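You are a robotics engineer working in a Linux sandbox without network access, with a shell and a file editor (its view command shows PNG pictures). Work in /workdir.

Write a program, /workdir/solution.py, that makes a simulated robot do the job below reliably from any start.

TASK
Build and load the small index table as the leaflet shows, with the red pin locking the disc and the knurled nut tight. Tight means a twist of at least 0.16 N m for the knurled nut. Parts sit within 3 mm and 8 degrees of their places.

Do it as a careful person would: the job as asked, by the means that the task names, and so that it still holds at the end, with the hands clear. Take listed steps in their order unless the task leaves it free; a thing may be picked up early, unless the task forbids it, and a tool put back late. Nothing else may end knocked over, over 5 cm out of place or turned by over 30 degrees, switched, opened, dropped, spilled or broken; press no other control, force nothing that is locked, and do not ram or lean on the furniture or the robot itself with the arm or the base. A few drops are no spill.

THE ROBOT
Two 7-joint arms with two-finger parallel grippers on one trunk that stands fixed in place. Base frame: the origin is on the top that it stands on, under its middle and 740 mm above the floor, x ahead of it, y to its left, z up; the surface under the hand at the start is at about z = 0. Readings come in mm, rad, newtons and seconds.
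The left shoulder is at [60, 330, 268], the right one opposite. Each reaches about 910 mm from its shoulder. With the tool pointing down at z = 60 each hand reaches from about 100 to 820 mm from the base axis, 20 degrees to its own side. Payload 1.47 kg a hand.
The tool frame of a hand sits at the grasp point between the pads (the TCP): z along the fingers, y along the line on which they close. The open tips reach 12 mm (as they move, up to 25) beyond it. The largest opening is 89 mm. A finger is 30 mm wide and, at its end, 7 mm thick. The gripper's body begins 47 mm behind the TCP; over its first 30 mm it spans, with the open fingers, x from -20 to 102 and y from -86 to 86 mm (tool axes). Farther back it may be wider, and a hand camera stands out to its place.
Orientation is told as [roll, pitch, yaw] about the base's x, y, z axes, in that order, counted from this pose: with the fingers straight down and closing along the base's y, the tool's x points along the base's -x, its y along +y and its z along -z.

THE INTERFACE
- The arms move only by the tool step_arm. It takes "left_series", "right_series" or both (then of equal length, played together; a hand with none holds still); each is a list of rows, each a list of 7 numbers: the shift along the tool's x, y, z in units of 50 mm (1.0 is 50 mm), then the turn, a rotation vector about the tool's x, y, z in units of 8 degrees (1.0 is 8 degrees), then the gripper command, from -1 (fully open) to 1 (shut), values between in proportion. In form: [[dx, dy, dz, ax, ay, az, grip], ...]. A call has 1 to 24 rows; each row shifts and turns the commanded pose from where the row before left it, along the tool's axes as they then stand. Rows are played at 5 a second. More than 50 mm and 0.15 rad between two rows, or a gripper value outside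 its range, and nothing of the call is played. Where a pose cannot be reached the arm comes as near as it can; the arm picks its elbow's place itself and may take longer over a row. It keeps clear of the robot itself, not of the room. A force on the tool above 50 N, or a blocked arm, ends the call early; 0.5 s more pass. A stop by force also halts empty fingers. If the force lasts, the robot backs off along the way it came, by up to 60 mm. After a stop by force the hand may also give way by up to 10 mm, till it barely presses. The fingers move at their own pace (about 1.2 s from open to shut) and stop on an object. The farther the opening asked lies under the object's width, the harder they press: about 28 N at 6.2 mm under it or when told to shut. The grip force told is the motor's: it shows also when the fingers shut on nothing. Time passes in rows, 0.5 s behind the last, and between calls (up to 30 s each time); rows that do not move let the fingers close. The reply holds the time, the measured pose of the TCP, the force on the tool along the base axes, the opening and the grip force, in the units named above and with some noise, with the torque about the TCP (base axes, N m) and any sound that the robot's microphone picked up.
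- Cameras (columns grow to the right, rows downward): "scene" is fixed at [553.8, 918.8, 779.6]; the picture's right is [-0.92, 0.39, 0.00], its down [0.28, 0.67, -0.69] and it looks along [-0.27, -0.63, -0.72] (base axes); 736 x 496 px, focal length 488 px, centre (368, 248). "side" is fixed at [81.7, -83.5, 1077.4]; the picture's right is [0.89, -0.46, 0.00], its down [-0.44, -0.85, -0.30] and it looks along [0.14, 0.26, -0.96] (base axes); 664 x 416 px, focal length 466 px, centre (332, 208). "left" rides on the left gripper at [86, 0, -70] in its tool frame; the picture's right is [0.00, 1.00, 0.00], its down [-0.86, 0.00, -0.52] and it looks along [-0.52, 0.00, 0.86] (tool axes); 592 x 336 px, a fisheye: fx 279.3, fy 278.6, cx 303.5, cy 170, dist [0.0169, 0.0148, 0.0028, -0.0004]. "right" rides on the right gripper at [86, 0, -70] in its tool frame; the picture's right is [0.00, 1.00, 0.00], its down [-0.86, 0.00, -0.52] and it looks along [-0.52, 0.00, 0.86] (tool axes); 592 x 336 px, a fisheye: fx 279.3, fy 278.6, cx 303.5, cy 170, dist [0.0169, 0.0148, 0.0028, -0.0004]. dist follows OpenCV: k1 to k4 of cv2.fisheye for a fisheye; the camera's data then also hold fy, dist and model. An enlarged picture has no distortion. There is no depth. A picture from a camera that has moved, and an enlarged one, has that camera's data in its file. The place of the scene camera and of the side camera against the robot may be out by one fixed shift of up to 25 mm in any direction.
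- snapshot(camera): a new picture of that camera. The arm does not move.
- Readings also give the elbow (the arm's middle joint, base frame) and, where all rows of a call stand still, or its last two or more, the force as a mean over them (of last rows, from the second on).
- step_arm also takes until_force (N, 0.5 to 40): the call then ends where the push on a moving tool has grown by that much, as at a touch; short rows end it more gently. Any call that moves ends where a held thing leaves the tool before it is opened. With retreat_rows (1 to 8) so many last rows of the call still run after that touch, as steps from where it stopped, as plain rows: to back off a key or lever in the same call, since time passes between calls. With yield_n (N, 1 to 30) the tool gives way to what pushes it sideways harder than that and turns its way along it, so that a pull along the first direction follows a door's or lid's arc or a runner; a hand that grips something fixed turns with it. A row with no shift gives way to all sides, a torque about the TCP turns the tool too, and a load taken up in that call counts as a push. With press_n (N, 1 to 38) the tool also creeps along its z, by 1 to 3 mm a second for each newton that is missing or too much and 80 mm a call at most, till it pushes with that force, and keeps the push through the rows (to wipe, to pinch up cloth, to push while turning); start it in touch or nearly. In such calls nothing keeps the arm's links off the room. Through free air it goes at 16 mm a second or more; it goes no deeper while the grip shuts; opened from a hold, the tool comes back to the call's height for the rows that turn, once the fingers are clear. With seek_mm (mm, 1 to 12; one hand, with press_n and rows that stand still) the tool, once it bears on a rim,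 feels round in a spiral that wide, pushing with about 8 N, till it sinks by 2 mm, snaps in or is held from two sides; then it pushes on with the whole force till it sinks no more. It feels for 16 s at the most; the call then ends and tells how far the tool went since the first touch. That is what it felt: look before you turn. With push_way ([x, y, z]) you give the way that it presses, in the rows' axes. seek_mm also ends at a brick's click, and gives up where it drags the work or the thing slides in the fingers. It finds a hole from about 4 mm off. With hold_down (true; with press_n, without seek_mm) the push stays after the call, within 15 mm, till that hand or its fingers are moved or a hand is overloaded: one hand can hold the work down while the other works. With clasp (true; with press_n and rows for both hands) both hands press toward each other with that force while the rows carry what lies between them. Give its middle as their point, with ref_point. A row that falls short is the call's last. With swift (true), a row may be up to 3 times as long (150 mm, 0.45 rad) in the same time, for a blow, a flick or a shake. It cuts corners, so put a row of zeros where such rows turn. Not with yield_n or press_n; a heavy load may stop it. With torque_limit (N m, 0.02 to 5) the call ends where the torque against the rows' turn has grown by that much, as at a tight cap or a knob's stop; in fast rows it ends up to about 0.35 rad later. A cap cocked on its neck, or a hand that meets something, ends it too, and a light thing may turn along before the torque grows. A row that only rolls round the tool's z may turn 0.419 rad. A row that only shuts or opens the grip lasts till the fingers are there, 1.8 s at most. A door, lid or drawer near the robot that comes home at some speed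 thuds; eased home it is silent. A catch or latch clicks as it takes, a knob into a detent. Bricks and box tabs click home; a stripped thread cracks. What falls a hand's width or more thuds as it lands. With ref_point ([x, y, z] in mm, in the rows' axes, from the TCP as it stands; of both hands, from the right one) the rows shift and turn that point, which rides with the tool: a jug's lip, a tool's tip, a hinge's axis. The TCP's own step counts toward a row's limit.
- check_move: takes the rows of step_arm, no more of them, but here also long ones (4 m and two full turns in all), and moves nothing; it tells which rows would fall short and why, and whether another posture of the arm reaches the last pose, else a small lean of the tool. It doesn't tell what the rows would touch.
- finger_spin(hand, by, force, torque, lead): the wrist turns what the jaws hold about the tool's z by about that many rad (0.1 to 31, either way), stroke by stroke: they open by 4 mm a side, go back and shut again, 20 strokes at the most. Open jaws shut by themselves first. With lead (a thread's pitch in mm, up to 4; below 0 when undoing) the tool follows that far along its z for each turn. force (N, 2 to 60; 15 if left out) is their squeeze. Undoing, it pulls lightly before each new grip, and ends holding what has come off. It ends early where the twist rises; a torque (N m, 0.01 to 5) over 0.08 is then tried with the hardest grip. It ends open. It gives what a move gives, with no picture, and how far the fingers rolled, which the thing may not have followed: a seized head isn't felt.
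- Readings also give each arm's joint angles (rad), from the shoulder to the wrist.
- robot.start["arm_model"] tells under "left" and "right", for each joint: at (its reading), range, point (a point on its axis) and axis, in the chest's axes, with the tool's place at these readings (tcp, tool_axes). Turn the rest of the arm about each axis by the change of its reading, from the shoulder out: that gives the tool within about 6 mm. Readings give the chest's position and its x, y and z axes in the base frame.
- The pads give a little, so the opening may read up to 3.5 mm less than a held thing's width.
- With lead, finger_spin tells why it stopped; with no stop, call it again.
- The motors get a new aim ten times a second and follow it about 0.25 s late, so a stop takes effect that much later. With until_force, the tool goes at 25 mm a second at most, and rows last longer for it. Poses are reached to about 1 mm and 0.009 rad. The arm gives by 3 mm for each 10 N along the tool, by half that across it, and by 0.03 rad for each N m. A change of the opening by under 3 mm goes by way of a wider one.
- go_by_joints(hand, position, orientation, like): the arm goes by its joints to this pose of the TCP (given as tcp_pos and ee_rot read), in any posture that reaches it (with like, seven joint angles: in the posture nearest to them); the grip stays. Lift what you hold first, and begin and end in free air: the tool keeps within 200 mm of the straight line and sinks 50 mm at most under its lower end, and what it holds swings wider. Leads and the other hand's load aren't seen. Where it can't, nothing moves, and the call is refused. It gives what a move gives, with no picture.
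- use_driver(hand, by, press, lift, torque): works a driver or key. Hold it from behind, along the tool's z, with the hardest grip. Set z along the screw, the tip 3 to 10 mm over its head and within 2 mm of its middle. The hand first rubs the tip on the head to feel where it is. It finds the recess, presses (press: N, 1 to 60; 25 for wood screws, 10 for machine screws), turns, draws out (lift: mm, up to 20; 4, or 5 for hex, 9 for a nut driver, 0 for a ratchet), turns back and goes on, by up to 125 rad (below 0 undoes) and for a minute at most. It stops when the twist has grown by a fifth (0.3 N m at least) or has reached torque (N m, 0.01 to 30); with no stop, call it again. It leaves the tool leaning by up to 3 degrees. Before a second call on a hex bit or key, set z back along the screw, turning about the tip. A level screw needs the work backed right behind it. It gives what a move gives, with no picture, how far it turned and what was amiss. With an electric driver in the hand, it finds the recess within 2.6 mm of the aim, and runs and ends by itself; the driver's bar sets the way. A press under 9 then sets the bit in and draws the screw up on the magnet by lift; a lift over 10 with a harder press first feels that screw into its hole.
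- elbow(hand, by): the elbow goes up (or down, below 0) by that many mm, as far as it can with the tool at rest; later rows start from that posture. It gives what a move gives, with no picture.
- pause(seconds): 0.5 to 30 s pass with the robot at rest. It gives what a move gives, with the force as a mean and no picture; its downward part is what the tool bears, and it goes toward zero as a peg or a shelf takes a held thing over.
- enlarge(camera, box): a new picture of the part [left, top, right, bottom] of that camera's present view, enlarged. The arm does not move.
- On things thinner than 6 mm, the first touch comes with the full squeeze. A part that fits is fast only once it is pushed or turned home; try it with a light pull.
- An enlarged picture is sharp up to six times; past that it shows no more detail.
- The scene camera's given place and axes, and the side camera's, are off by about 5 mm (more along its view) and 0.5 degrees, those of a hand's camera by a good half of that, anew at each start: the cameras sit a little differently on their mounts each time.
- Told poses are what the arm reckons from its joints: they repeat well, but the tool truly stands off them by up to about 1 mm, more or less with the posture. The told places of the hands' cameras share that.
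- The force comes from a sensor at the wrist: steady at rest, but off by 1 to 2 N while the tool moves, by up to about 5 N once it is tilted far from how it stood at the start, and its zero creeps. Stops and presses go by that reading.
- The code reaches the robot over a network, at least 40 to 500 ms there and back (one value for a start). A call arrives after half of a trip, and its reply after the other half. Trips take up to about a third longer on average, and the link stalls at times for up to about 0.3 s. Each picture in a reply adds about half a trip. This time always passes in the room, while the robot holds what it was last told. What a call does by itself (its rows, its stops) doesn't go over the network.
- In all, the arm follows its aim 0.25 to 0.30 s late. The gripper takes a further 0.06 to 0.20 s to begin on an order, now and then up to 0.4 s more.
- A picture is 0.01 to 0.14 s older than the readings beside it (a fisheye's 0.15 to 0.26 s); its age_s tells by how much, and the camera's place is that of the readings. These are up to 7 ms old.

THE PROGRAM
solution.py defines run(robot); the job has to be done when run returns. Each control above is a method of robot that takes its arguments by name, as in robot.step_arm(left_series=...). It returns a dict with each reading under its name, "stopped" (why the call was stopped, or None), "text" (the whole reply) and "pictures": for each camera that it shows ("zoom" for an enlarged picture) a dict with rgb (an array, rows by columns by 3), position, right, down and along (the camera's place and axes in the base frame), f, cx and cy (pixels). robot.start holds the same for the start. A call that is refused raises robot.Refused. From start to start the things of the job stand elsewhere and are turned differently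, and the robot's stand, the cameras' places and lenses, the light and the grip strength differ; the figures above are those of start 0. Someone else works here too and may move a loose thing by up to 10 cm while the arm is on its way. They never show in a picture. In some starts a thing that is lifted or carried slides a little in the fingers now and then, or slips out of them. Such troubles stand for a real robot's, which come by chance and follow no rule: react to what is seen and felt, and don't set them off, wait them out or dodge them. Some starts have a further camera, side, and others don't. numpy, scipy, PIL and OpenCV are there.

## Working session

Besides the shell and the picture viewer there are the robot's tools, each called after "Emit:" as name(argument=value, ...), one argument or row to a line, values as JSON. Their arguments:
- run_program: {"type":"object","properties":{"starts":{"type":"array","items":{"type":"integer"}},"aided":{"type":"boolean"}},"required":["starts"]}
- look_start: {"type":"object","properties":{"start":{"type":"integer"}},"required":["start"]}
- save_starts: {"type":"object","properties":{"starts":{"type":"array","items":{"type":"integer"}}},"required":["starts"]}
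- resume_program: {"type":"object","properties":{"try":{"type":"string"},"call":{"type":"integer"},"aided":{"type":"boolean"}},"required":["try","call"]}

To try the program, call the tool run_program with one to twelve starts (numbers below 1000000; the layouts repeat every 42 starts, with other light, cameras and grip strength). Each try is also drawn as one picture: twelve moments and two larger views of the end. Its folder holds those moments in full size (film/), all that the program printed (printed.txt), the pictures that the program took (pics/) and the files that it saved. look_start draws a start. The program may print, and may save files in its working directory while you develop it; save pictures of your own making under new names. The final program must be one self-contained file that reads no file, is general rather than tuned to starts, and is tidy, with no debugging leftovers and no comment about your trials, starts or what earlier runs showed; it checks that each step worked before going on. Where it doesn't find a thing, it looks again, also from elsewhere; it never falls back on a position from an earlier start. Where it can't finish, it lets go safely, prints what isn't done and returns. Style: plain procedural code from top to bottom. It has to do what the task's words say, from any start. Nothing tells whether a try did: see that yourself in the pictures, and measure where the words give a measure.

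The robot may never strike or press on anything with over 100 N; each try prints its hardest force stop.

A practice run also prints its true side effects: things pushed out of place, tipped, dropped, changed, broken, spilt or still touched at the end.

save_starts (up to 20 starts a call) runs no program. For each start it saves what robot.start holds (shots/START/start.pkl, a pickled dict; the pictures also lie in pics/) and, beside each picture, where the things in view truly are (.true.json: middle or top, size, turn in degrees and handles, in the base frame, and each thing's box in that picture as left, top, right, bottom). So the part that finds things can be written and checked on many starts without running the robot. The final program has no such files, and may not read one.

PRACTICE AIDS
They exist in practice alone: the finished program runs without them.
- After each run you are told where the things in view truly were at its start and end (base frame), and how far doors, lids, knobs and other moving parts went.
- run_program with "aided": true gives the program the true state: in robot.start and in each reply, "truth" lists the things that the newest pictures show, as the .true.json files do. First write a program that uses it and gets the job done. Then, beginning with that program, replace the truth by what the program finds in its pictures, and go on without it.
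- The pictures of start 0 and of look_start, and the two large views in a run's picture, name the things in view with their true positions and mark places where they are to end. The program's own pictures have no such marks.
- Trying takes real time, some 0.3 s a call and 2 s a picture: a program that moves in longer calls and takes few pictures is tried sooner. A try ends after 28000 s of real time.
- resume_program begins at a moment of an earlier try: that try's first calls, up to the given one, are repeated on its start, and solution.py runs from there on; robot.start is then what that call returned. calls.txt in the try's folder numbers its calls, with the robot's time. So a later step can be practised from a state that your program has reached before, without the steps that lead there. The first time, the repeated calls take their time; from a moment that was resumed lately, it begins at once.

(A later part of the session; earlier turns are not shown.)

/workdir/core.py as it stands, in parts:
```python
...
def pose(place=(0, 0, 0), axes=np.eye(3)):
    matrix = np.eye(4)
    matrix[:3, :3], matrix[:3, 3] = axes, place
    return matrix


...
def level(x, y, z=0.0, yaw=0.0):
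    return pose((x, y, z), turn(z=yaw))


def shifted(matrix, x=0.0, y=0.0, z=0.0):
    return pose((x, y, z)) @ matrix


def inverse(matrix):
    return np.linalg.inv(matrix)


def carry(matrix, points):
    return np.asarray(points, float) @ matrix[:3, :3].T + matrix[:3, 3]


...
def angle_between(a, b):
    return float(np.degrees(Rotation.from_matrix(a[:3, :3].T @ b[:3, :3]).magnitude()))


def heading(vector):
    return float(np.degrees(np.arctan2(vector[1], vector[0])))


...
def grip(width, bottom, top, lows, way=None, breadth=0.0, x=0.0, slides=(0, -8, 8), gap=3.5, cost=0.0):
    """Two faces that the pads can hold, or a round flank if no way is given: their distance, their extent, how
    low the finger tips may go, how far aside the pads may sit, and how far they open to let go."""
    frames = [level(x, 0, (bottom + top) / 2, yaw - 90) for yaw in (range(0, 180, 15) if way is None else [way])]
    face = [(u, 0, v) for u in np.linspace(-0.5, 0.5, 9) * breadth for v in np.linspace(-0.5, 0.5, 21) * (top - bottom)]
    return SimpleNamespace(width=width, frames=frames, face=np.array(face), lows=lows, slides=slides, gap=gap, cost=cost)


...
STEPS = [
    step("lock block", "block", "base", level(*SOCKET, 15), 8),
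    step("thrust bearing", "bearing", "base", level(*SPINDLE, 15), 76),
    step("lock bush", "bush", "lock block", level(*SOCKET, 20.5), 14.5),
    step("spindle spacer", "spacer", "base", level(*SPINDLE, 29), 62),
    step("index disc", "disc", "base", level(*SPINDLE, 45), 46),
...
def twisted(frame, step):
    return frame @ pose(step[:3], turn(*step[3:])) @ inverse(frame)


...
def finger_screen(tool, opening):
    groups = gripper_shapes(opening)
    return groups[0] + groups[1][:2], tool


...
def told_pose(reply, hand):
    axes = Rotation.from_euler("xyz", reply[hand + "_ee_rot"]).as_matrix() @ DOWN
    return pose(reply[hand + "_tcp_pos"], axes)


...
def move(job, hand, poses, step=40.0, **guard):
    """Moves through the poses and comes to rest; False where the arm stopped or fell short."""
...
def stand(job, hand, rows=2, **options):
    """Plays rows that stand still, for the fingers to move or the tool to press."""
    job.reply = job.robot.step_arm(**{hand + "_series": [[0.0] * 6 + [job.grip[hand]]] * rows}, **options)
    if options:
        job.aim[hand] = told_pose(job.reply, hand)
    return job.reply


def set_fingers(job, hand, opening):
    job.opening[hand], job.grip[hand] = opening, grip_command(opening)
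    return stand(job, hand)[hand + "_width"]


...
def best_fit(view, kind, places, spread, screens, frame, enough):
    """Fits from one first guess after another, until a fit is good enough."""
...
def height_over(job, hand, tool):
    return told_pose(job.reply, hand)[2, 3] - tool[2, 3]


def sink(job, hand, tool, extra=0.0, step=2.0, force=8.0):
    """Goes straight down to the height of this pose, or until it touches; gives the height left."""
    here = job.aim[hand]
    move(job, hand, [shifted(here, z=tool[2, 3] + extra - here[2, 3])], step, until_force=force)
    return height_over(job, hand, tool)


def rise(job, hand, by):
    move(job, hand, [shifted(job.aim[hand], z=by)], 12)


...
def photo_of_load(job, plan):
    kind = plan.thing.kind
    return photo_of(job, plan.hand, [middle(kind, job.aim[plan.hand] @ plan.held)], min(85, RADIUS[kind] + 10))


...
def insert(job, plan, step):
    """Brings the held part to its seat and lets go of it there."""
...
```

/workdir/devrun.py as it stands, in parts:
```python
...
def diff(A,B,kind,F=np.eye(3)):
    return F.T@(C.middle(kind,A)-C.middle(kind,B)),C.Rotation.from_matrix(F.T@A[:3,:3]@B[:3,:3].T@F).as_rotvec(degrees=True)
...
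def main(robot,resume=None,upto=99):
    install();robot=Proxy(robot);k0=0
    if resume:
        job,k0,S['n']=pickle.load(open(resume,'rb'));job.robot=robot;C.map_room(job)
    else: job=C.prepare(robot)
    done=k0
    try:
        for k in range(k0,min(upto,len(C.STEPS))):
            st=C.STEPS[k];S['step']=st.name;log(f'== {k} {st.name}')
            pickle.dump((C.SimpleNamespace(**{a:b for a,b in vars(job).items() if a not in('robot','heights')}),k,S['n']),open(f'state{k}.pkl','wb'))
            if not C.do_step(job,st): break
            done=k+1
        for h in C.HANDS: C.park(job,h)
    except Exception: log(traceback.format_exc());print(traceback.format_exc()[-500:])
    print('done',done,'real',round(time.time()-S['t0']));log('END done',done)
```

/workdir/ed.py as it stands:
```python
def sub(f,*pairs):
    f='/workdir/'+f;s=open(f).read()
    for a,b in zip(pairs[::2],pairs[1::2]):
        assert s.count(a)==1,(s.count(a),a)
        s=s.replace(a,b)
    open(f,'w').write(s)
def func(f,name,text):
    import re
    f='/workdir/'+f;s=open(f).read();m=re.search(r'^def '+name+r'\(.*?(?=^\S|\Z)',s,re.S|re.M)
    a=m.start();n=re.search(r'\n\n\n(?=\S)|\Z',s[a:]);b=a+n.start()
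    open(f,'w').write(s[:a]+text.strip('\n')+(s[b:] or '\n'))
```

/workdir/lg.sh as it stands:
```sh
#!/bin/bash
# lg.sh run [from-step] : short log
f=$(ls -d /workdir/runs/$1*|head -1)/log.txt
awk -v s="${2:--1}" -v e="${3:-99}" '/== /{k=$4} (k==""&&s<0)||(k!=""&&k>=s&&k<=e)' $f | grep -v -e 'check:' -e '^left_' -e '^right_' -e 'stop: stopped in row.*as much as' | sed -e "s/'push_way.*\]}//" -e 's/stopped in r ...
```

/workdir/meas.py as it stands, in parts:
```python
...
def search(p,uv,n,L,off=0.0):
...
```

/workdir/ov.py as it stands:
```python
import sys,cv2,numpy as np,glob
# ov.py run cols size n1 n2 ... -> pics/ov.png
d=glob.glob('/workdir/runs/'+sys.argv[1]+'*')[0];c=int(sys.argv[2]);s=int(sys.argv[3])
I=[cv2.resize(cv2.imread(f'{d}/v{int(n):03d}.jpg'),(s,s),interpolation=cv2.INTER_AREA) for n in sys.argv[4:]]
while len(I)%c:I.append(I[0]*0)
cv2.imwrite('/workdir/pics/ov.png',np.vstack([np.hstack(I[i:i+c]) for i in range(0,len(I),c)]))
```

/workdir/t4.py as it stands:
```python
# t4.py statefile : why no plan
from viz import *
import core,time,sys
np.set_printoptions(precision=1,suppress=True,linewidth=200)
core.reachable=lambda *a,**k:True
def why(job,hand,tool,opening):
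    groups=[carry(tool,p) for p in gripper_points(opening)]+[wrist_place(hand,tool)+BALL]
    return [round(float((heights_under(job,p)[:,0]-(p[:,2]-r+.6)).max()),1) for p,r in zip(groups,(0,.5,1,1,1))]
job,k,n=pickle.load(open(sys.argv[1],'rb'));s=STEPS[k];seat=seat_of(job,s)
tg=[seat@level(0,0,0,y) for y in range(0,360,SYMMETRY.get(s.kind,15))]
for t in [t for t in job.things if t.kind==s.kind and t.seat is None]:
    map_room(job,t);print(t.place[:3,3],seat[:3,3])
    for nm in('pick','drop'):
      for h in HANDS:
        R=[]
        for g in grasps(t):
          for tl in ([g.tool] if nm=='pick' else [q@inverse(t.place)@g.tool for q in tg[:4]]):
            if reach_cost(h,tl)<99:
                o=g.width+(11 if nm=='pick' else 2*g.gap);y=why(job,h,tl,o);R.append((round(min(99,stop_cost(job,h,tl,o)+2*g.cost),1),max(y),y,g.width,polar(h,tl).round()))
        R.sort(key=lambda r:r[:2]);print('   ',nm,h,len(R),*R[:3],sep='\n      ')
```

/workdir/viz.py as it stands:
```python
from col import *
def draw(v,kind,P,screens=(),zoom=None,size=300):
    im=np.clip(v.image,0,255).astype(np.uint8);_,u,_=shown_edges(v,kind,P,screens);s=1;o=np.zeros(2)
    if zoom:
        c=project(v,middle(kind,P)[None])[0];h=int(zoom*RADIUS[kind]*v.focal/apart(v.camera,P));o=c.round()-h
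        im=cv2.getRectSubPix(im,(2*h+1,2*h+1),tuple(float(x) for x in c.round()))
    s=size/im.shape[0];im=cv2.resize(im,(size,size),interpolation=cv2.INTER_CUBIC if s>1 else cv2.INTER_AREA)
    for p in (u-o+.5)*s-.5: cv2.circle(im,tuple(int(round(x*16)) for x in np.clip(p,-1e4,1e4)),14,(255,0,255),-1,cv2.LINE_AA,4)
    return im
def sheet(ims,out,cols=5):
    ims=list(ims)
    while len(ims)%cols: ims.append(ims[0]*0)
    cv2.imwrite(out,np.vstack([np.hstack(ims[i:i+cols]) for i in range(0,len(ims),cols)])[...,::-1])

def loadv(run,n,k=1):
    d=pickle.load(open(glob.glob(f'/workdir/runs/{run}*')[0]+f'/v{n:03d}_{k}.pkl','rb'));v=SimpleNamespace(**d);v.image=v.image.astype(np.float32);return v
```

```bash
cd /workdir
W=150 ./lg.sh 015_start6 2 | head -24; echo; W=150 ./lg.sh 015_start7 3 | head -20; echo; W=190 ./lg.sh 015_start10 7 | head -24
```

```text
[112 234s] == 2 lock bush
[114 234s] plan bush [303. 459.] left relay=False w=21 pick [275. 28. 62. 0.] c=0.0 drop [321. -53. 53. 0.] c=0.3 price=0.3 held=[0. 40.7]
[117 240s] take v007 bush 1.00 [-0.48 1.31 0.04] [-0. 0. -0.]
[119 244s] sink to 0 left -0.2 xy [-0.29 0.02] F [-0.2 0.1 -0.2]
[121 246s] grip [0.49 0.43 -0.19] [0. -0. 0.07] w 20.8
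[125 253s] held v008 0.98 [-0.02 0.08 -0.04] [0. -0. -0.] w 20.8
[125 253s] measure_seat v008 block 0.99 [-0.23 1.97 0.06] [0. -0. -0.08]
[127 257s] sink to 18.5 left 18.8 xy [0. -0.3] F [-0.2 0.3 -0.4]
[128 259s] sink to -2 left 14.0 xy [0.7 -0.5] F [-0.4 0. 0.3]
[129 259s] held v009 0.98 [0.75 -0.04 -0.55] [-0.02 5.58 0.03] w 20.8
[130 260s] sink to -2 left 13.8 xy [3.57 -0.64] F [1. 0. 0.8]
[131 266s] step_arm it sank and bears again, or is held from two sides | since the first touch: [6.1, -0.2, -5.9] [262.3, 75.4, 67.9]
[132 267s] sink to -2 left 7.5 xy [10.37 -1.74] F [0.3 0.8 1.6]
[133 267s] held v010 0.78 [-0.22 0.22 1.6] [-0. -1.27 0.01] w 19.5
[134 268s] sink to -2 left 5.8 xy [10.07 -1.13] F [0.7 0.7 0.9]
[135 276s] step_arm it sank and bears again, or is held from two sides | since the first touch: [-0.5, 2.2, 0.3] [262.5, 77.0, 67.8]
[136 278s] sink to -2 left 5.2 xy [9.67 -0.13] F [0.7 -0.4 1.4]
[137 278s] held v011 0.78 [-0.02 0.09 -0.07] [0. 0. -0.] w 19.1
[138 279s] sink to -2 left 5.1 xy [10.09 0.26] F [0.6 -0.7 1.6]
[139 286s] step_arm it sank and bears again, or is held from two sides | since the first touch: [-0.8, -1.5, -0.1] [262.2, 75.1, 66.8]
[140 287s] sink to -2 left 4.8 xy [9.39 -1.34] F [0.2 0.9 1.6]
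[144 290s] held v012 0.74 [-0.03 0.15 -0.1] [-0. -0. 0.] w 19.1
[144 290s] measure_seat v012 block 0.68 [3. 1.17 0.08] [-0. 0. 0.15]
[146 294s] sink to 18.5 left 18.5 xy [0.21 -0.06] F [-0.3 0.3 -0.6]

[187 381s] == 3 spindle spacer
[189 381s] plan spacer [230. 386.] left relay=False w=28 pick [185. 18. 177. -12.] c=1.1 drop [404. -65. 102. -12.] c=0.4 price=3.1 held=[1.5 31.7]
[193 391s] take v017 spacer 1.00 [5.64 -0.15 -0.35] [0. 0. -0.01]
[193 391s] FAIL take
[195 391s] plan spacer [236. 386.] left relay=False w=28 pick [190. 18. 177. -12.] c=0.9 drop [404. -65. 102. -12.] c=0.4 price=2.9 held=[1.5 31.7]
[198 394s] take v018 spacer 1.00 [0.13 0.13 -0.45] [-0. 0. -0.]
[200 400s] sink to 0 left 0.5 xy [0.68 0.08] F [-1. 0.3 0.2]
[202 402s] grip [-1.81 -0.36 1.22] [-0. 0. 0.04] w 27.6
[207 411s] held v019 0.98 [0. -0.02 0.05] [0. 0.01 -0.] w 26.7
[207 411s] measure_seat v019 base 0.73 [0.92 -1.89 0.07] [0. -0. -0.61]
[209 416s] sink to 66 left 66.0 xy [0.69 -0.38] F [-0.4 -0.1 -0.2]
[210 420s] sink to -2 left 44.3 xy [0.49 -1.48] F [-1.4 -1.3 1.9]
[211 420s] held v020 0.95 [0.06 0.09 0.18] [-0. 0.01 -0.] w 26.1
[213 427s] sink to -2 left -0.4 xy [-1.48 -1.81] F [-6.2 -1.5 6.]
[218 433s] is_seated v021 spacer 0.96 [-2.02 -1.67 -1.03] [0.17 -0.21 0.]
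[218 433s] FAIL is_seated
[220 433s] plan spacer [232. -37.] left relay=False w=28 pick [405. -65. 131. 0.] c=0.0 drop [403. -65. 87. 0.] c=1.4 price=1.4 held=[0. 28.7]
[223 437s] take v022 spacer 0.98 [1.98 -0.89 0.23] [0. -0. -0.]
[225 444s] sink to 0 left -0.6 xy [0.21 0.69] F [-0.6 -0.1 0.1]
[227 446s] grip [0.96 -0.23 -1.32] [0. -0. -0.02] w 27.6

[438 804s] == 7 knurled nut
[440 804s] plan nut [440. 636.] left relay=False w=34 pick [488. 39. 261. 0.] c=0.0 drop [266. -22. 231. -0.] c=0.0 price=0.0 held=[0. 33.4]
[444 811s] take v049 nut 0.92 [-0.39 0.18 0.1] [0. 0. -0.]
[446 816s] sink to 0 left -0.7 xy [-0.34 0.01] F [0.3 0.2 -0.3]
[448 817s] grip [-0.89 -0.16 -1.25] [-0. 0. 0.01] w 33.2
[453 826s] held v050 1.00 [-0.02 -0.02 -0.03] [-0. 0. 0.] w 33.2
[453 826s] measure_seat v050 base 0.94 [-0.22 0.57 0.17] [-0. 0. -0.14]
[455 830s] sink to 19 left 18.7 xy [0.5 0.06] F [0.1 -0.1 -1.3]
[456 831s] sink to 4 left 15.0 xy [0.5 0.06] F [-0.4 0.3 -0.1]
[457 851s] finger_spin the grip shut on nothing | fingers rolled: 1.745 strokes: 2 [312.5, 232.7, 137.5]
[461 856s] PRINT The nut slipped out of the fingers; looking for it.
[464 863s] wide v051 []
[468 867s] wide v052 []
[468 867s] FAIL look_again
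[468 867s] FAIL insert
[492 914s] stock nest(621,-116) piece(539,-44) sensor(283,78) arm(381,24) nest(149,-46) nest(237,-7) nest(283,-86) piece(430,235) holder(451,-84) piece(428,107) piece(363,-149) MISSING ['nut
[516 970s] stock nest(283,-87) nest(621,-116) nest(237,-7) arm(380,24) piece(539,-44) piece(430,234) piece(428,106) piece(363,-150) sensor(283,79) nest(148,-47) holder(450,-85) nut(313,-696)
[521 997s] plan nut [313. -696.] right relay=False w=34 pick [445. -55. 175. 0.] c=3.4 drop [613. 66. 83. -0.] c=0.0 price=3.8 held=[0. 33.4]
[524 1002s] take v053 nut 0.48 [-1.59 4.62 0.04] [0. -0. -0.06]
[527 1005s] wide v054 []
[530 1008s] wide v055 []
[530 1008s] FAIL look_again
[530 1008s] FAIL take
[534 1015s] END done 7
```

```bash
cd /workdir && W=190 ./lg.sh 015_start12 7 | head -40; grep -h -e PRINT -e FAIL -e "MOVE SHORT" -e "stop:" runs/015_start{0,1,3,4,5,9}/log.txt | grep -v "as much as" | cut -c1-170
```

```text
[410 940s] == 7 knurled nut
[412 940s] plan nut [381. 544.] left relay=False w=34 pick [386. 34. 161. 0.] c=0.0 drop [225. -29. 257. -0.] c=0.7 price=0.7 held=[0. 33.4]
[415 946s] take v050 nut 0.96 [0.01 0.89 0.07] [-0. 0. -0.]
[417 950s] sink to 0 left 0.3 xy [0.53 -0.24] F [0. -0.4 0.3]
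[419 952s] grip [-0.34 -0.26 0.35] [0. 0. 0.04] w 33.1
[424 960s] held v051 0.99 [-0.02 0.03 -0.06] [-0. 0. -0.] w 33.1
[424 960s] measure_seat v051 base 0.89 [0.43 0.44 0.17] [-0. -0. 0.25]
[426 964s] sink to 19 left 18.7 xy [0.17 -0.27] F [-0.1 -0.3 -1.1]
[427 966s] sink to 4 left 14.6 xy [0.47 -0.87] F [-0.4 0. 0.6]
[428 989s] finger_spin the grip shut on nothing | fingers rolled: 5.061 strokes: 2 [258.5, 223.0, 121.7]
[432 996s] PRINT The nut slipped out of the fingers; looking for it.
[439 1019s] wide v052 []
[443 1023s] wide v053 []
[443 1023s] FAIL look_again
[443 1023s] FAIL insert
[465 1063s] stock nest(282,-109) nest(105,61) nest(357,27) arm(456,351) nest(98,-91) sensor(525,-71) piece(413,-160) piece(476,-168) holder(450,-83) piece(425,125) piece(216,-96) nut(349,-24
[474 1089s] plan nut [349. -242.] right relay=True w=34 pick [310. 17. 193. 0.] c=4.5 drop [385. 60. 60. 0.] c=0.0 price=6.6 held=[-8. 33.4]
[478 1099s] take v054 nut 0.29 [3.87 -7.15 -0.03] [-0. 0. -0.03]
[481 1102s] wide v055 []
[484 1106s] wide v056 []
[484 1106s] FAIL look_again
[484 1106s] FAIL take
[505 1137s] stock nest(357,24) arm(456,350) piece(425,124) nest(281,-109) piece(413,-163) nest(98,-91) nest(105,62) sensor(525,-75) piece(476,-168) piece(216,-100) holder(450,-87) nut(317,-6
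[510 1165s] plan nut [317. -696.] right relay=False w=34 pick [447. -55. 175. 0.] c=3.0 drop [586. 70. 218. -0.] c=0.0 price=3.4 held=[-0. 33.4]
[513 1170s] take v057 nut 0.51 [-4.67 7.46 -0.06] [-0. 0. 0.04]
[513 1170s] FAIL take
[517 1170s] plan nut [313. -689.] right relay=True w=34 pick [452. -55. 175. -12.] c=1.4 drop [383. 63. 298. -12.] c=0.0 price=6.1 held=[-5.3 37.9]
[520 1174s] take v058 nut 0.58 [-1.19 -2.52 0.12] [-0. -0. 0.02]
[522 1180s] sink to 0 left -0.2 xy [0.88 0.57] F [1. 0.7 0.6]
[524 1182s] grip [-0.44 0. 0.07] [0. 0. 0.] w 35.2
[525 1184s] MOVE SHORT right [453. -55. 50. 175. -0. -12.] [453. -55. 36. 175. -0. -12.] [-1.1 0.39 0.13 2.11 -0.04 0.85 0.11] None
[526 1185s] stop: : the force on the tool passed its limit at 60 N (the reading [2.8 0.1 -2.] w 35.2 
[526 1185s] MOVE SHORT right [383. 63. 58. 297. 0. -12.] [451. -55. 39. 175. -0. -12.] [-1.1 0.39 0.13 2.1 -0.04 0.86 0.11] : the force on the tool passed its limit at 60 N (the readings are
[527 1186s] stop: : the force on the tool passed its limit at 59 N (the reading [0.1 0.7 0.4] w 35.2 
[527 1186s] MOVE SHORT right [453. -55. 97. 175. 0. -12.] [448. -55. 44. 175. 1. -12.] [-1.09 0.36 0.13 2.12 -0.05 0.87 0.12] : the force on the tool passed its limit at 59 N (the readings a
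[528 1187s] sink to 12 left 8.6 xy [-1.74 5.35] F [0.8 0.9 0.]
[529 1188s] sink to -2 left 8.4 xy [-1.74 5.35] F [0.5 0.4 0.1]
[534 1191s] plan nut [309. -686.] right relay=True w=34 pick [448. -55. 175. -12.] c=1.4 drop [390. 59. 91. -12.] c=0.0 price=6.1 held=[-5.3 37.9]
[537 1195s] take v059 nut 0.57 [2.41 -6.12 0.09] [0. -0. -0.13]
[537 1195s] FAIL take
[388 887s]  FAIL take
[443 975s]   stop: stopped in row 14 (right hand): the held thing left the tool [-0.8 -0.9  0.7] w 0.0 
[443 975s]   MOVE SHORT right [608.  66. 155. 114.   0.   0.] [472.  62. 187. 189.   0.  -0.] [-0.67 -0.4   1.64  2.09  0.45  1.07 -0.49] stopped in row 14 (right hand): 
[443 975s] PRINT The piece slipped out of the fingers; looking for it.
[450 996s]  FAIL insert
[168 320s]  FAIL is_seated
[219 402s]  FAIL is_seated
[289 520s]   MOVE SHORT left [159.  22.  55. 173.   0. -12.] [176.  22.  54. 174.  -0. -12.] [-3.    0.65  2.48  3.06 -0.52  0.92  0.28] None
[289 520s]  FAIL take
[397 847s]  FAIL insert
[407 871s]  FAIL look_again
[584 1160s]   stop: stopped in row 11 (right hand): the held thing left the tool [ 0.1 -0.1  0.2] w 0.0 
[584 1160s]   MOVE SHORT right [370.  65. 158. 188.   0.   0.] [351.  28.  87. 118.  -0.   0.] [-0.53 -0.28  1.07  2.64  0.4   0.67  0.79] stopped in row 11 (right hand):
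[584 1160s] PRINT The arm slipped out of the fingers; looking for it.
[587 1164s]  FAIL insert
[459 1062s]   MOVE SHORT right [380. -75. 330. 180.   0.   0.] [379. -76. 328. 181.  -0.   0.] [-1.05 -0.35 -0.22  2.1  -0.07  1.39  0.06] None
[168 373s]  FAIL take
[208 405s]  FAIL take
[420 899s]  FAIL is_seated
[486 991s]  FAIL is_seated
```

```bash
cd /workdir && cat > st.py <<'E'
import re,sys,glob,numpy as np
np.set_printoptions(precision=1,suppress=True,linewidth=200)
R={}
for f in sorted(glob.glob(f'/workdir/runs/{sys.argv[1]}*/log.txt')):
    L=open(f).read().split('\n');st=f.split('start')[1].split('/')[0];cur=None
    for l in L:
        m=re.search(r'plan (\w+) .*?\] (left|right) relay=False.*drop \[(.*?)\]',l)
        if m: cur=dict(st=st,hand=m[2][0],drop=np.fromstring(m[3],sep=' '),sinks=[],seek=[],seat=None,grip=None,seated=None);R.setdefault(m[1],[]).append(cur)
        if cur is None: continue
        vec=lambda s:np.fromstring(s,sep=' ')
        m=re.search(r'sink to (-2|4) left (\S+) xy \[(.*?)\] F \[(.*?)\]',l)
        if m: cur['sinks'].append((float(m[2]),vec(m[3]),vec(m[4])))
        m=re.search(r'first touch: \[(.*?)\]',l)
        if m: cur['seek'].append(np.array(eval(m[1])))
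        m=re.search(r'grip \[(.*?)\]',l)
        if m: cur['grip']=vec(m[1])
        m=re.search(r'measure_seat \S+ \S+ (\S+) \[(.*?)\]',l)
        if m and cur['seat'] is None: cur['seat']=(float(m[1]),vec(m[2]))
        m=re.search(r'is_seated v\S+ \S+ (\S+) \[(.*?)\]',l)
        if m: cur['seated']=(float(m[1]),vec(m[2]))
for k,C in R.items():
    C=[c for c in C if c['sinks']];bad=[c for c in C if c['sinks'][0][0]>(11 if k=='nut' else 2.6)]
    S=np.array([c['seated'][1] for c in C if c['seated']]);G=np.array([c['grip'] for c in C if c['grip'] is not None])
    print(k,len(C),'caught',len(bad),'first',np.array([c['sinks'][0][0] for c in C])[:14],'seated z',S[:,2].mean().round(1),S[:,2].std().round(1),'minscore',min(c['seated'][0] for c in C if c['seated']),'grip',G.mean(0),G.std(0))
    for c in bad if len(sys.argv)>2 else []:
        yaw=np.radians(c['drop'][1]+c['drop'][2]);X=np.array([[-np.cos(yaw),-np.sin(yaw)],[-np.sin(yaw),np.cos(yaw)]])
        print('    ',c['st'],c['hand'],c['drop'][[0,2,3]].astype(int),[s[0] for s in c['sinks']][:4],'xy',X@c['sinks'][0][1],'seek',*[X@s[:2] for s in c['seek'][:2]],'grip',c['grip'],'end',X@c['seated'][1][:2] if c['seated'] else None)
E
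python3 st.py 015 1
```

```text
block 10 caught 6 first [ 7.6 -0.1  8.1  8.4  8.   8.8  0.6  1.   7.8  0.9] seated z 0.8 0.5 minscore 0.99 grip [ 0.  -0.1 -0.4] [0.8 0.2 0.8]
     0 l [251 308   0] [7.6, 0.5] xy [0.1 0.7] seek grip [ 0.6  0.1 -0.3] end [0.6 0.3]
     10 l [209 192 -12] [8.1, 8.1, 0.8] xy [-0.1 -0. ] seek [-0.2  0.2] grip [-0.  -0.3 -0. ] end [-0.4 -0.3]
     12 r [532 184   0] [8.4, 7.6, 1.3] xy [-0.2 -0. ] seek [-1.4  0.1] grip [-0.4 -0.5 -1.6] end [0.6 0.6]
     3 l [407 132   0] [8.0, 7.3, -0.7] xy [-0.1 -0.6] seek [-3.5  0.9] grip [ 1.2 -0.2  0.8] end [0.1 0.2]
     4 l [351 164 -22] [8.8, 8.8, 0.6] xy [ 0.4 -0.1] seek [-2.3 -0.3] grip [ 0.5 -0.1  0. ] end [-0.2 -0. ]
     7 r [409  64   0] [7.8, 0.6] xy [ 0.  -0.6] seek grip [-0.9 -0.  -0.5] end [ 0.4 -0.5]
bearing 10 caught 2 first [ 0.7 -0.   2.   1.  38.   0.9  0.6  0.6 47.8  0.8] seated z 0.4 0.6 minscore 0.92 grip [-0.2 -0.1 -0.3] [0.7 0.3 1. ]
     3 l [410  97   0] [38.0, -0.0] xy [-2.   0.2] seek grip [-0.4 -0.2  0.2] end [-0.9 -0.2]
     7 r [343 202   0] [47.8, 1.0, 0.0] xy [-0.5 -0.3] seek grip [-0.2 -0.3  2.1] end [ 0.1 -0. ]
bush 12 caught 10 first [14.6 14.8 14.9 14.4 14.7  6.8 15.3  1.1 14.8 14.  14.7  1.1] seated z 0.0 1.4 minscore 0.57 grip [-0.  -0.1  0. ] [0.8 0.3 0.5]
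     0 r [542 276   0] [14.6, 12.9, 7.6, 8.2] xy [-0.5  0.8] seek [ 1.2 -2.3] [-3.3 -0.6] grip [ 0.5 -0.5  0.2] end [-0.1 -0.8]
     1 l [299  53   0] [14.8, 14.3, 6.6, 9.0] xy [0.8 0.1] seek [-3.1 -0.4] [2.2 1. ] grip [-1.1  0.3 -0.7] end [-0.9 -0.1]
     10 r [644  92   0] [14.9, 12.1, 7.6, 10.0] xy [ 0.5 -0.1] seek [0.9 3.3] [-2.3  0.7] grip [-0.5  0.1  0.8] end [-0.2  1. ]
     12 l [202 289   0] [14.4, 13.8, 4.1, 7.2] xy [-0.3  0.3] seek [ 1.9 -2.6] [-2.8  0.2] grip [-0.2 -0.4 -0.1] end None
     12 l [202 124   0] [14.7, 14.5, 4.0, 7.6] xy [ 0.4 -0.4] seek [-2.8  1.9] [7.3 5.8] grip [-0.2 -0.3  0.6] end [-0.3  0.2]
     12 r [534 244   0] [6.8, 6.1, 0.9] xy [0.5 0.4] seek [-6.6 -1.7] grip [1.  0.  0.4] end [-0.9 -0.4]
     3 l [407 297   0] [15.3, 15.1, 0.8] xy [0.1 1.3] seek [ 2.4 -0.5] grip [-0.3 -0.2  0.2] end [0.5 0.1]
     5 l [180 201 -12] [14.8, 12.8, 4.8, 2.3] xy [ 0.3 -0.1] seek [-1.6  0. ] grip [ 0.1 -0.  -0. ] end [ 1.1 -0.4]
     6 l [321  53   0] [14.0, 13.8, 7.5, 5.8] xy [-0.7 -0.5] seek [-6.1 -0.2] [0.5 2.2] grip [ 0.5  0.4 -0.2] end None
     7 l [348  96   0] [14.7, 14.4, -1.1] xy [ 0.3 -0.2] seek [3.4 3.1] grip [-1.  -0.3  0.3] end [2.  1.4]
spacer 10 caught 5 first [ 0.5  0.3 44.1  0.8 61.5 45.7 44.2  0.2 44.3  0.8] seated z 0.0 0.5 minscore 0.92 grip [-0.8 -0.1  0.1] [1.  0.2 0.7]
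     10 l [266  97 -12] [44.1, 1.0] xy [0.2 0.1] seek grip [-2.2 -0.2 -0.4] end [-0.1 -0. ]
     3 l [410 142   0] [61.5, 61.5, 0.2] xy [ 0.1 -0.6] seek [-4.5 -1.1] grip [-0.8 -0.3 -0.4] end [-2.4 -0.9]
     3 l [410 187   0] [45.7, 45.7, -0.0] xy [ 0.2 -0.8] seek [-1.2 -1.8] grip [-1.6 -0.2 -0.1] end [-1.5 -1.7]
     4 l [283 290   0] [44.2, 43.9, -0.7] xy [0.2 0.8] seek [ 0.3 -1.6] grip [ 0.4 -0.1  0.1] end [-0.1 -0.9]
     7 l [404 102 -12] [44.3, -0.4] xy [ 0.5 -1.5] seek grip [-1.8 -0.4  1.2] end [ 2.6 -0.1]
disc 9 caught 4 first [ 1.   0.6 20.1  1.3 45.3 46.4  1.5  1.3 28.5] seated z 0.3 0.3 minscore 0.94 grip [ 0.6  0.  -0.7] [0.8 0.3 0.5]
     10 l [266 111   0] [20.1, 1.6] xy [0.7 0.5] seek grip [-1.1 -0.2 -1.4] end [-0.4 -0.5]
     3 l [410 187   0] [45.3, 30.6, 0.8] xy [ 0.3 -0.9] seek [-2.  -2.4] grip [ 1.5 -0.1 -0.1] end [-2.5 -2. ]
     3 l [410 232   0] [46.4, 46.3, 0.9, 0.2] xy [-0.1 -0.3] seek [ 1.9 -0.6] grip [ 0.8 -0.3 -0.7] end [ 1.8 -0.4]
     9 r [369 123   0] [28.5, 1.4, 1.0] xy [0.1 0.9] seek grip [-0.2  0.8 -0.5] end [0.3 0.9]
pin 11 caught 4 first [-1.3 -0.9  1.  14.7 21.  21.2 -1.  -1.9  9.9 -0.7 -1.6] seated z 0.5 3.1 minscore 0.29 grip [ 0.3  0.  -0.2] [1.  0.4 0.9]
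     10 l [220 219 -58] [14.7, 14.6, 6.9, -1.9] xy [0.9 0.2] seek [ 4.5 -0.3] grip [ 0.7 -0.4  1.5] end [ 0.2 -0.7]
     10 r [644 197   0] [21.0, 20.6, 18.0, 19.4] xy [0.5 0.7] seek [0.4 0.3] [ 1.7 -4. ] grip [ 1.6 -0.3  0.7] end [-1.1  0.8]
     10 l [211  67  78] [21.2, 21.0, -2.1] xy [-0.4 -0.2] seek [2.5 1.3] grip [-0.2 -0.2 -1. ] end [-0.4  0.5]
     4 r [453 265  78] [9.9, -1.2] xy [1.2 0.1] seek grip [ 1.7  0.1 -0.1] end [-0.8  0.1]
cover 9 caught 4 first [ 0.5  4.8  0.8  4.3  0.6  6.5 -0.1 -0.2  5.5] seated z 0.2 0.7 minscore 0.98 grip [-0.4 -0.1 -0.1] [0.7 0.2 0.4]
     1 l [280 249   0] [4.8, -0.5, -0.2] xy [0.2 0.9] seek grip [-1.7  0.4  0.6] end [ 0.3 -0.5]
     10 l [266 246   0] [4.3, 0.9] xy [-0.6  0.7] seek grip [-1.  -0.2 -0.1] end [ 0.8 -0.2]
     3 l [410  97 -22] [6.5, 6.2, -1.0] xy [-0.3  0.1] seek [-2.   0.4] grip [ 0.4 -0.2 -0. ] end [-1.2 -0. ]
     9 l [474 180   0] [5.5, 0.2] xy [-0.1 -0.7] seek grip [-0.4 -0.4 -0.4] end [0.5 0.4]
nut 9 caught 3 first [ 8.6  8.  15.  14.6  8.4  7.6 14.3  8.6  8.6] seated z 0.4 0.3 minscore 0.93 grip [-0.  -0.  -0.1] [0.4 0.2 0.6]
     10 l [266 231   0] [15.0] xy [0.5 0.2] seek grip [-0.9 -0.2 -1.2] end None
     12 l [225 257   0] [14.6] xy [-0.3  0.9] seek grip [-0.3 -0.3  0.3] end None
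     4 l [283 125   0] [14.3] xy [-0.2 -0.8] seek grip [ 0.6 -0.1  0.1] end [ 0.1 -0.1]
nest 25 caught 2 first [-0.6  3.1  1.2  0.  -0.4 -0.1  0.1 -0.2  6.9  0.6 -0.4 -0.  -0.3 -0.5] seated z 0.2 0.4 minscore 1.0 grip [ 0.1 -0.  -0.3] [0.7 0.3 0.5]
     0 l [318 199   0] [3.1, -0.7] xy [ 0.8 -0.1] seek grip [ 0.6  0.  -0.2] end [0.1 0.1]
     3 l [351 133   0] [6.9, 6.5, -2.3] xy [1.3 0.3] seek [-2.6 -0.5] grip [ 0.6 -0.4  0.4] end [0.1 0.1]
piece 26 caught 5 first [-1.  -0.8  0.2  0.3 -0.4 -0.2  0.5  0.2 -0.7 -0.2  3.3  0.7 -0.6 -0.3] seated z 1.0 0.8 minscore 0.76 grip [-0.3 -0.1 -0.6] [0.7 0.5 0.6]
     3 l [454 146   0] [3.3, -0.8] xy [-0.9 -0.3] seek grip [ 0.2 -0.5  0.6] end [1.2 1.1]
     4 r [414 127   0] [6.5, -0.6] xy [ 0.8 -0.4] seek grip [-1.1 -0.  -0.6] end [ 1.7 -0.6]
     4 l [347 172 -22] [4.6, 4.0, -1.5] xy [ 0.3 -0.3] seek [-3.2  1.2] grip [-1.6  0.1 -0.8] end [0.4 0.7]
     9 r [412 144   0] [5.0, 4.3, -0.9] xy [ 1.4 -1. ] seek [-3.8  1.4] grip [-0.8 -0.  -0.9] end [-0.4  0.8]
     9 r [329 131   0] [2.7, 1.4] xy [ 0.5 -1.1] seek grip [-0.6 -0.2 -0.2] end [ 1.1 -1. ]
arm 6 caught 1 first [25.9  0.5  0.6  0.1  0.2  0.3] seated z -0.1 0.4 minscore 0.97 grip [-0.1 -0.1  0.1] [0.6 0.5 0.8]
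     0 r [505 209   0] [25.9, 25.6, -0.1] xy [0.8 0. ] seek [ 0.3 -0.2] grip [-0.1 -0.4  0.9] end [ 0.4 -0.8]
sensor 6 caught 1 first [-2.4 -2.4 -1.3 -1.9 15.7 -1.9] seated z -1.5 0.2 minscore 1.0 grip [-0.1 -0.1 -0.3] [0.5 0.4 0.4]
     5 l [218  77 -12] [15.7, 15.4, -2.6] xy [ 0.5 -0.6] seek [-2.3 -2.6] grip [ 0.1 -0.5 -0. ] end [-0.3 -0.6]
```

```bash
cd /workdir && grep -h -B1 -A1 "held v" runs/015_start{0,1,7,4}/log.txt | grep -A1 -e "left 14\.[0-9] " -e "left 8.8" | grep held | cut -c1-100; cat > /tmp/a.py <<'E'
import sys;sys.path.insert(0,'/workdir')
from viz import *
I=[]
for r,n in(('015_start6',9),('015_start6',10),('015_start4',3)):
    v=loadv(r,n);I.append(cv2.resize(v.image.astype(np.uint8),(450,450),interpolation=cv2.INTER_AREA))
v=loadv('015_start6',8,2);im=draw(v,v.kind,v.place,v.screens,1.0,450);I.append(im)
v=loadv('015_start6',8,1);I.append(draw(v,v.kind,v.place,v.screens,1.3,450))
v=loadv('015_start6',7,1);I.append(draw(v,v.kind,v.place,v.screens,1.3,450))
sheet([(255*(i/255.)**.6).astype(np.uint8) for i in I],'/workdir/pics/ov.png',3)
E
python3 /tmp/a.py
```

```text
[177 343s]   held v011 1.00 [-0.01 -0.02  0.01] [ 0. -0.  0.] w 20.8
[130 325s]   held v009 0.97 [ 0.   -0.01  0.02] [-0.  0.  0.] w 20.7
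[179 357s]   held v015 0.96 [ 0.   -0.05  0.04] [-0. -0.  0.] w 19.2
[83 204s]   held v003 0.99 [ 0.   -0.01  0.  ] [-0.    0.02 -0.01] w 26.0
```

View /workdir/pics/ov.png

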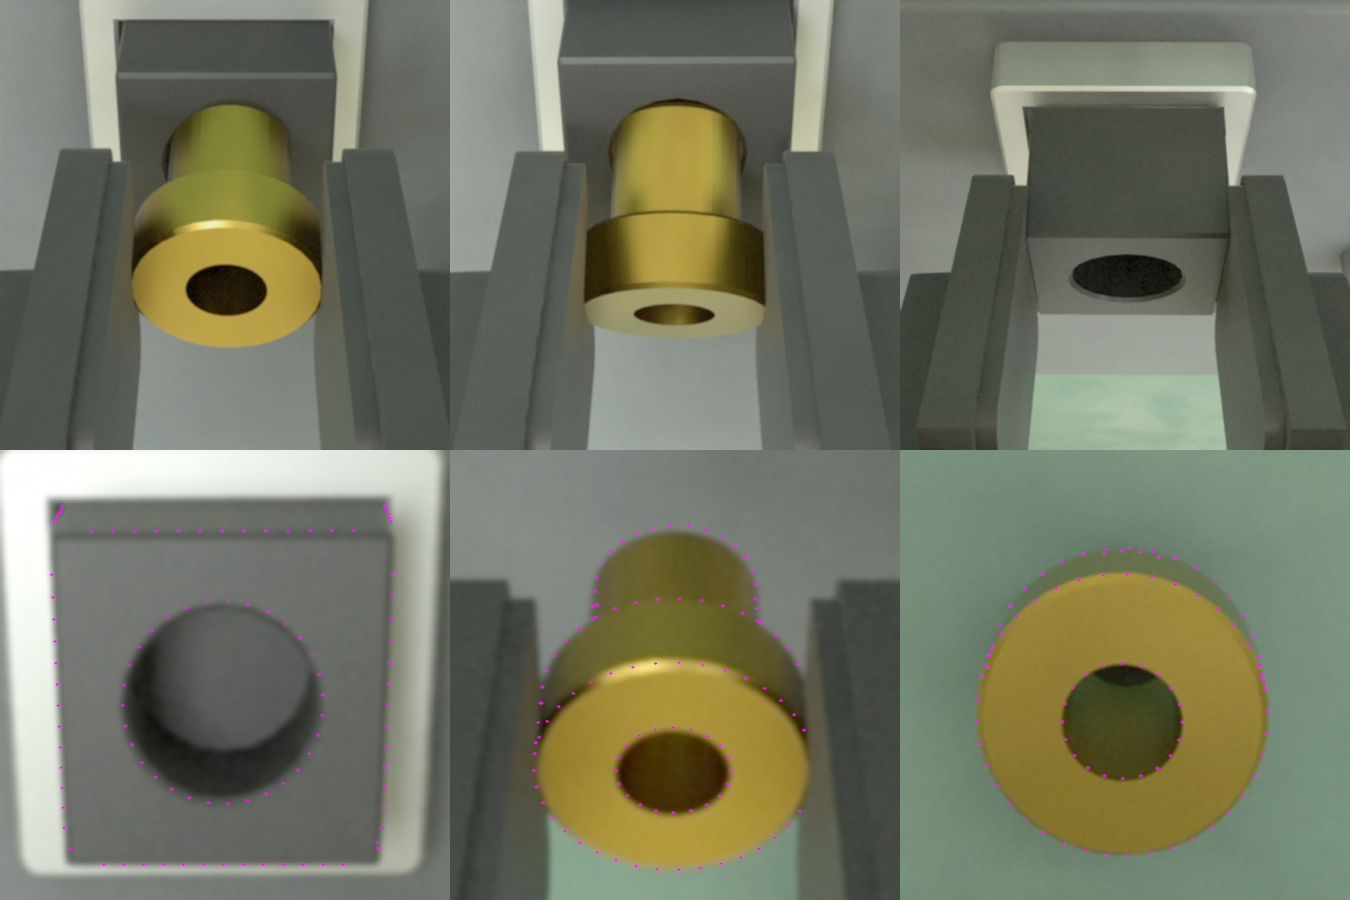

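```bash
cd /workdir && cat > exp1.py <<'E'
import devrun,core as C,numpy as np
from core import *
log=devrun.log
def spiral(n,pitch,ds):
    s=ds*np.arange(1,n+1);r=np.sqrt(s*pitch/np.pi);t=2*np.pi*r/pitch
    return np.c_[r*np.cos(t),r*np.sin(t)]
def slide(job,hand,tool,h0,press,ds,chunk,pitch=.5,rmax=1.8,**kw):
    P=np.vstack([[0,0],spiral(int(np.pi*rmax**2/pitch/ds),pitch,ds)]);D=np.diff(P,axis=0);R=job.aim[hand][:3,:3];way=(-R[2]).tolist();tr=[]
    for k in range(0,len(D),chunk):
        rows=[[float(v) for v in (*(R.T@np.r_[d,0])/50,0,0,0,1)] for d in D[k:k+chunk]]
        job.reply=job.robot.r.step_arm(**{hand+'_series':rows},press_n=press,push_way=way,**kw);devrun.S['n']+=1
        h=height_over(job,hand,tool);tr.append((round(h,1),round(job.reply[hand+'_force'][2],1)))
        if h<h0-2.2: break
    job.aim[hand]=told_pose(job.reply,hand);log('    trace',' '.join(f'{a}/{b}' for a,b in tr[:3]+tr[3:][-3:]),len(tr))
def pivot(job,plan):
    v=photo_of_load(job,plan);E=v.tool@plan.held;fr=level(*carry(E,plan.point),heading(v.tool[:3,1])-90)
    P,s=best_fit(v,'bush',[twisted(fr,[0,0,0,0,a,0])@E for a in(0,8,-8,16,-16,24,-24)],[1,.5,1,.2,6,1],[finger_screen(v.tool,plan.width)],fr,.93)
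    return angle_between(P,E),s
def experiment(job,plan):
    hand=plan.hand;rng=np.random.default_rng(int(job.reply['time_s']*10));tool=plan.target@inverse(plan.held);centre=tool
    for n in range(20):
        mode='ABDEF'[(n+S0)%5];a=rng.uniform(0,6.28);off=rng.uniform(.4,1.1)*np.array([np.cos(a),np.sin(a)])
        move(job,hand,[shifted(centre,*off,17)],3)
        h0=sink(job,hand,tool,11,step=.7,force=3);t0=job.reply['time_s'];p0=told_pose(job.reply,hand)
        caught=h0>12.5
        if caught:
            way=(-job.aim[hand][2,:3]).tolist()
            if mode=='A': stand(job,hand,press_n=3,seek_mm=2,push_way=way)
            if mode=='B': stand(job,hand,press_n=5,seek_mm=1.5,push_way=way)
            if mode=='D': slide(job,hand,tool,h0,3,.25,4)
            if mode=='E': slide(job,hand,tool,h0,2,.3,6)
            if mode=='F': slide(job,hand,tool,h0,3,.3,8,yield_n=2.5)
        h1=height_over(job,hand,tool);t1=job.reply['time_s'];F=np.array(job.reply[hand+'_force']);d=(told_pose(job.reply,hand)-p0)[:2,3]
        pv=pivot(job,plan)
        h2=sink(job,hand,tool,-1,step=1.2,force=5)
        log(f'TRIAL {mode if caught else "-"} off {off} h0 {h0:.1f} h1 {h1:.1f} h2 {h2:.1f} t {t1-t0:.0f} moved {d} F {F} pivot {pv[0]:.1f} ({pv[1]:.2f})')
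        if h2<12:
            set_fingers(job,hand,28)
            v=photo_of_load(job,plan)
            P,s=best_fit(v,'bush',[shifted(plan.target,z=z) for z in (0,3,6,9,12)],[1,1,3,3,3,1],[finger_screen(v.tool,28)],pose(plan.target[:3,3]),.9)
            log(f'   released z {P[2,3]-20.5:.1f} tilt {angle_between(P,plan.target):.1f} s {s:.2f}')
            if P[2,3]>23.5: break
            move(job,hand,[centre],3);job.opening[hand],job.grip[hand]=21,1.0;stand(job,hand,3)
            move(job,hand,[shifted(centre,z=17)],3)
        else:
            rise(job,hand,6)
            if pv[0]>8: break
    raise SystemError('end')
def main(robot):
    global S0,sink,move
    S0=int(abs(robot.start['left_tcp_pos'][0]))%5
    ph=C.press_home
    C.press_home=lambda job,plan:experiment(job,plan) if plan.thing.kind=='bush' else ph(job,plan)
    del C.STEPS[1]
    devrun.KEEP=False
    devrun.main(robot,upto=2)
E
cat > solution.py <<'E'
import sys; sys.path.insert(0,'/workdir')
import exp1
def run(robot): exp1.main(robot)
E
sed -i "s/print(traceback.format_exc()\[-500:\])/print(traceback.format_exc()[-100:])/" devrun.py
```

```text
(no output)
```

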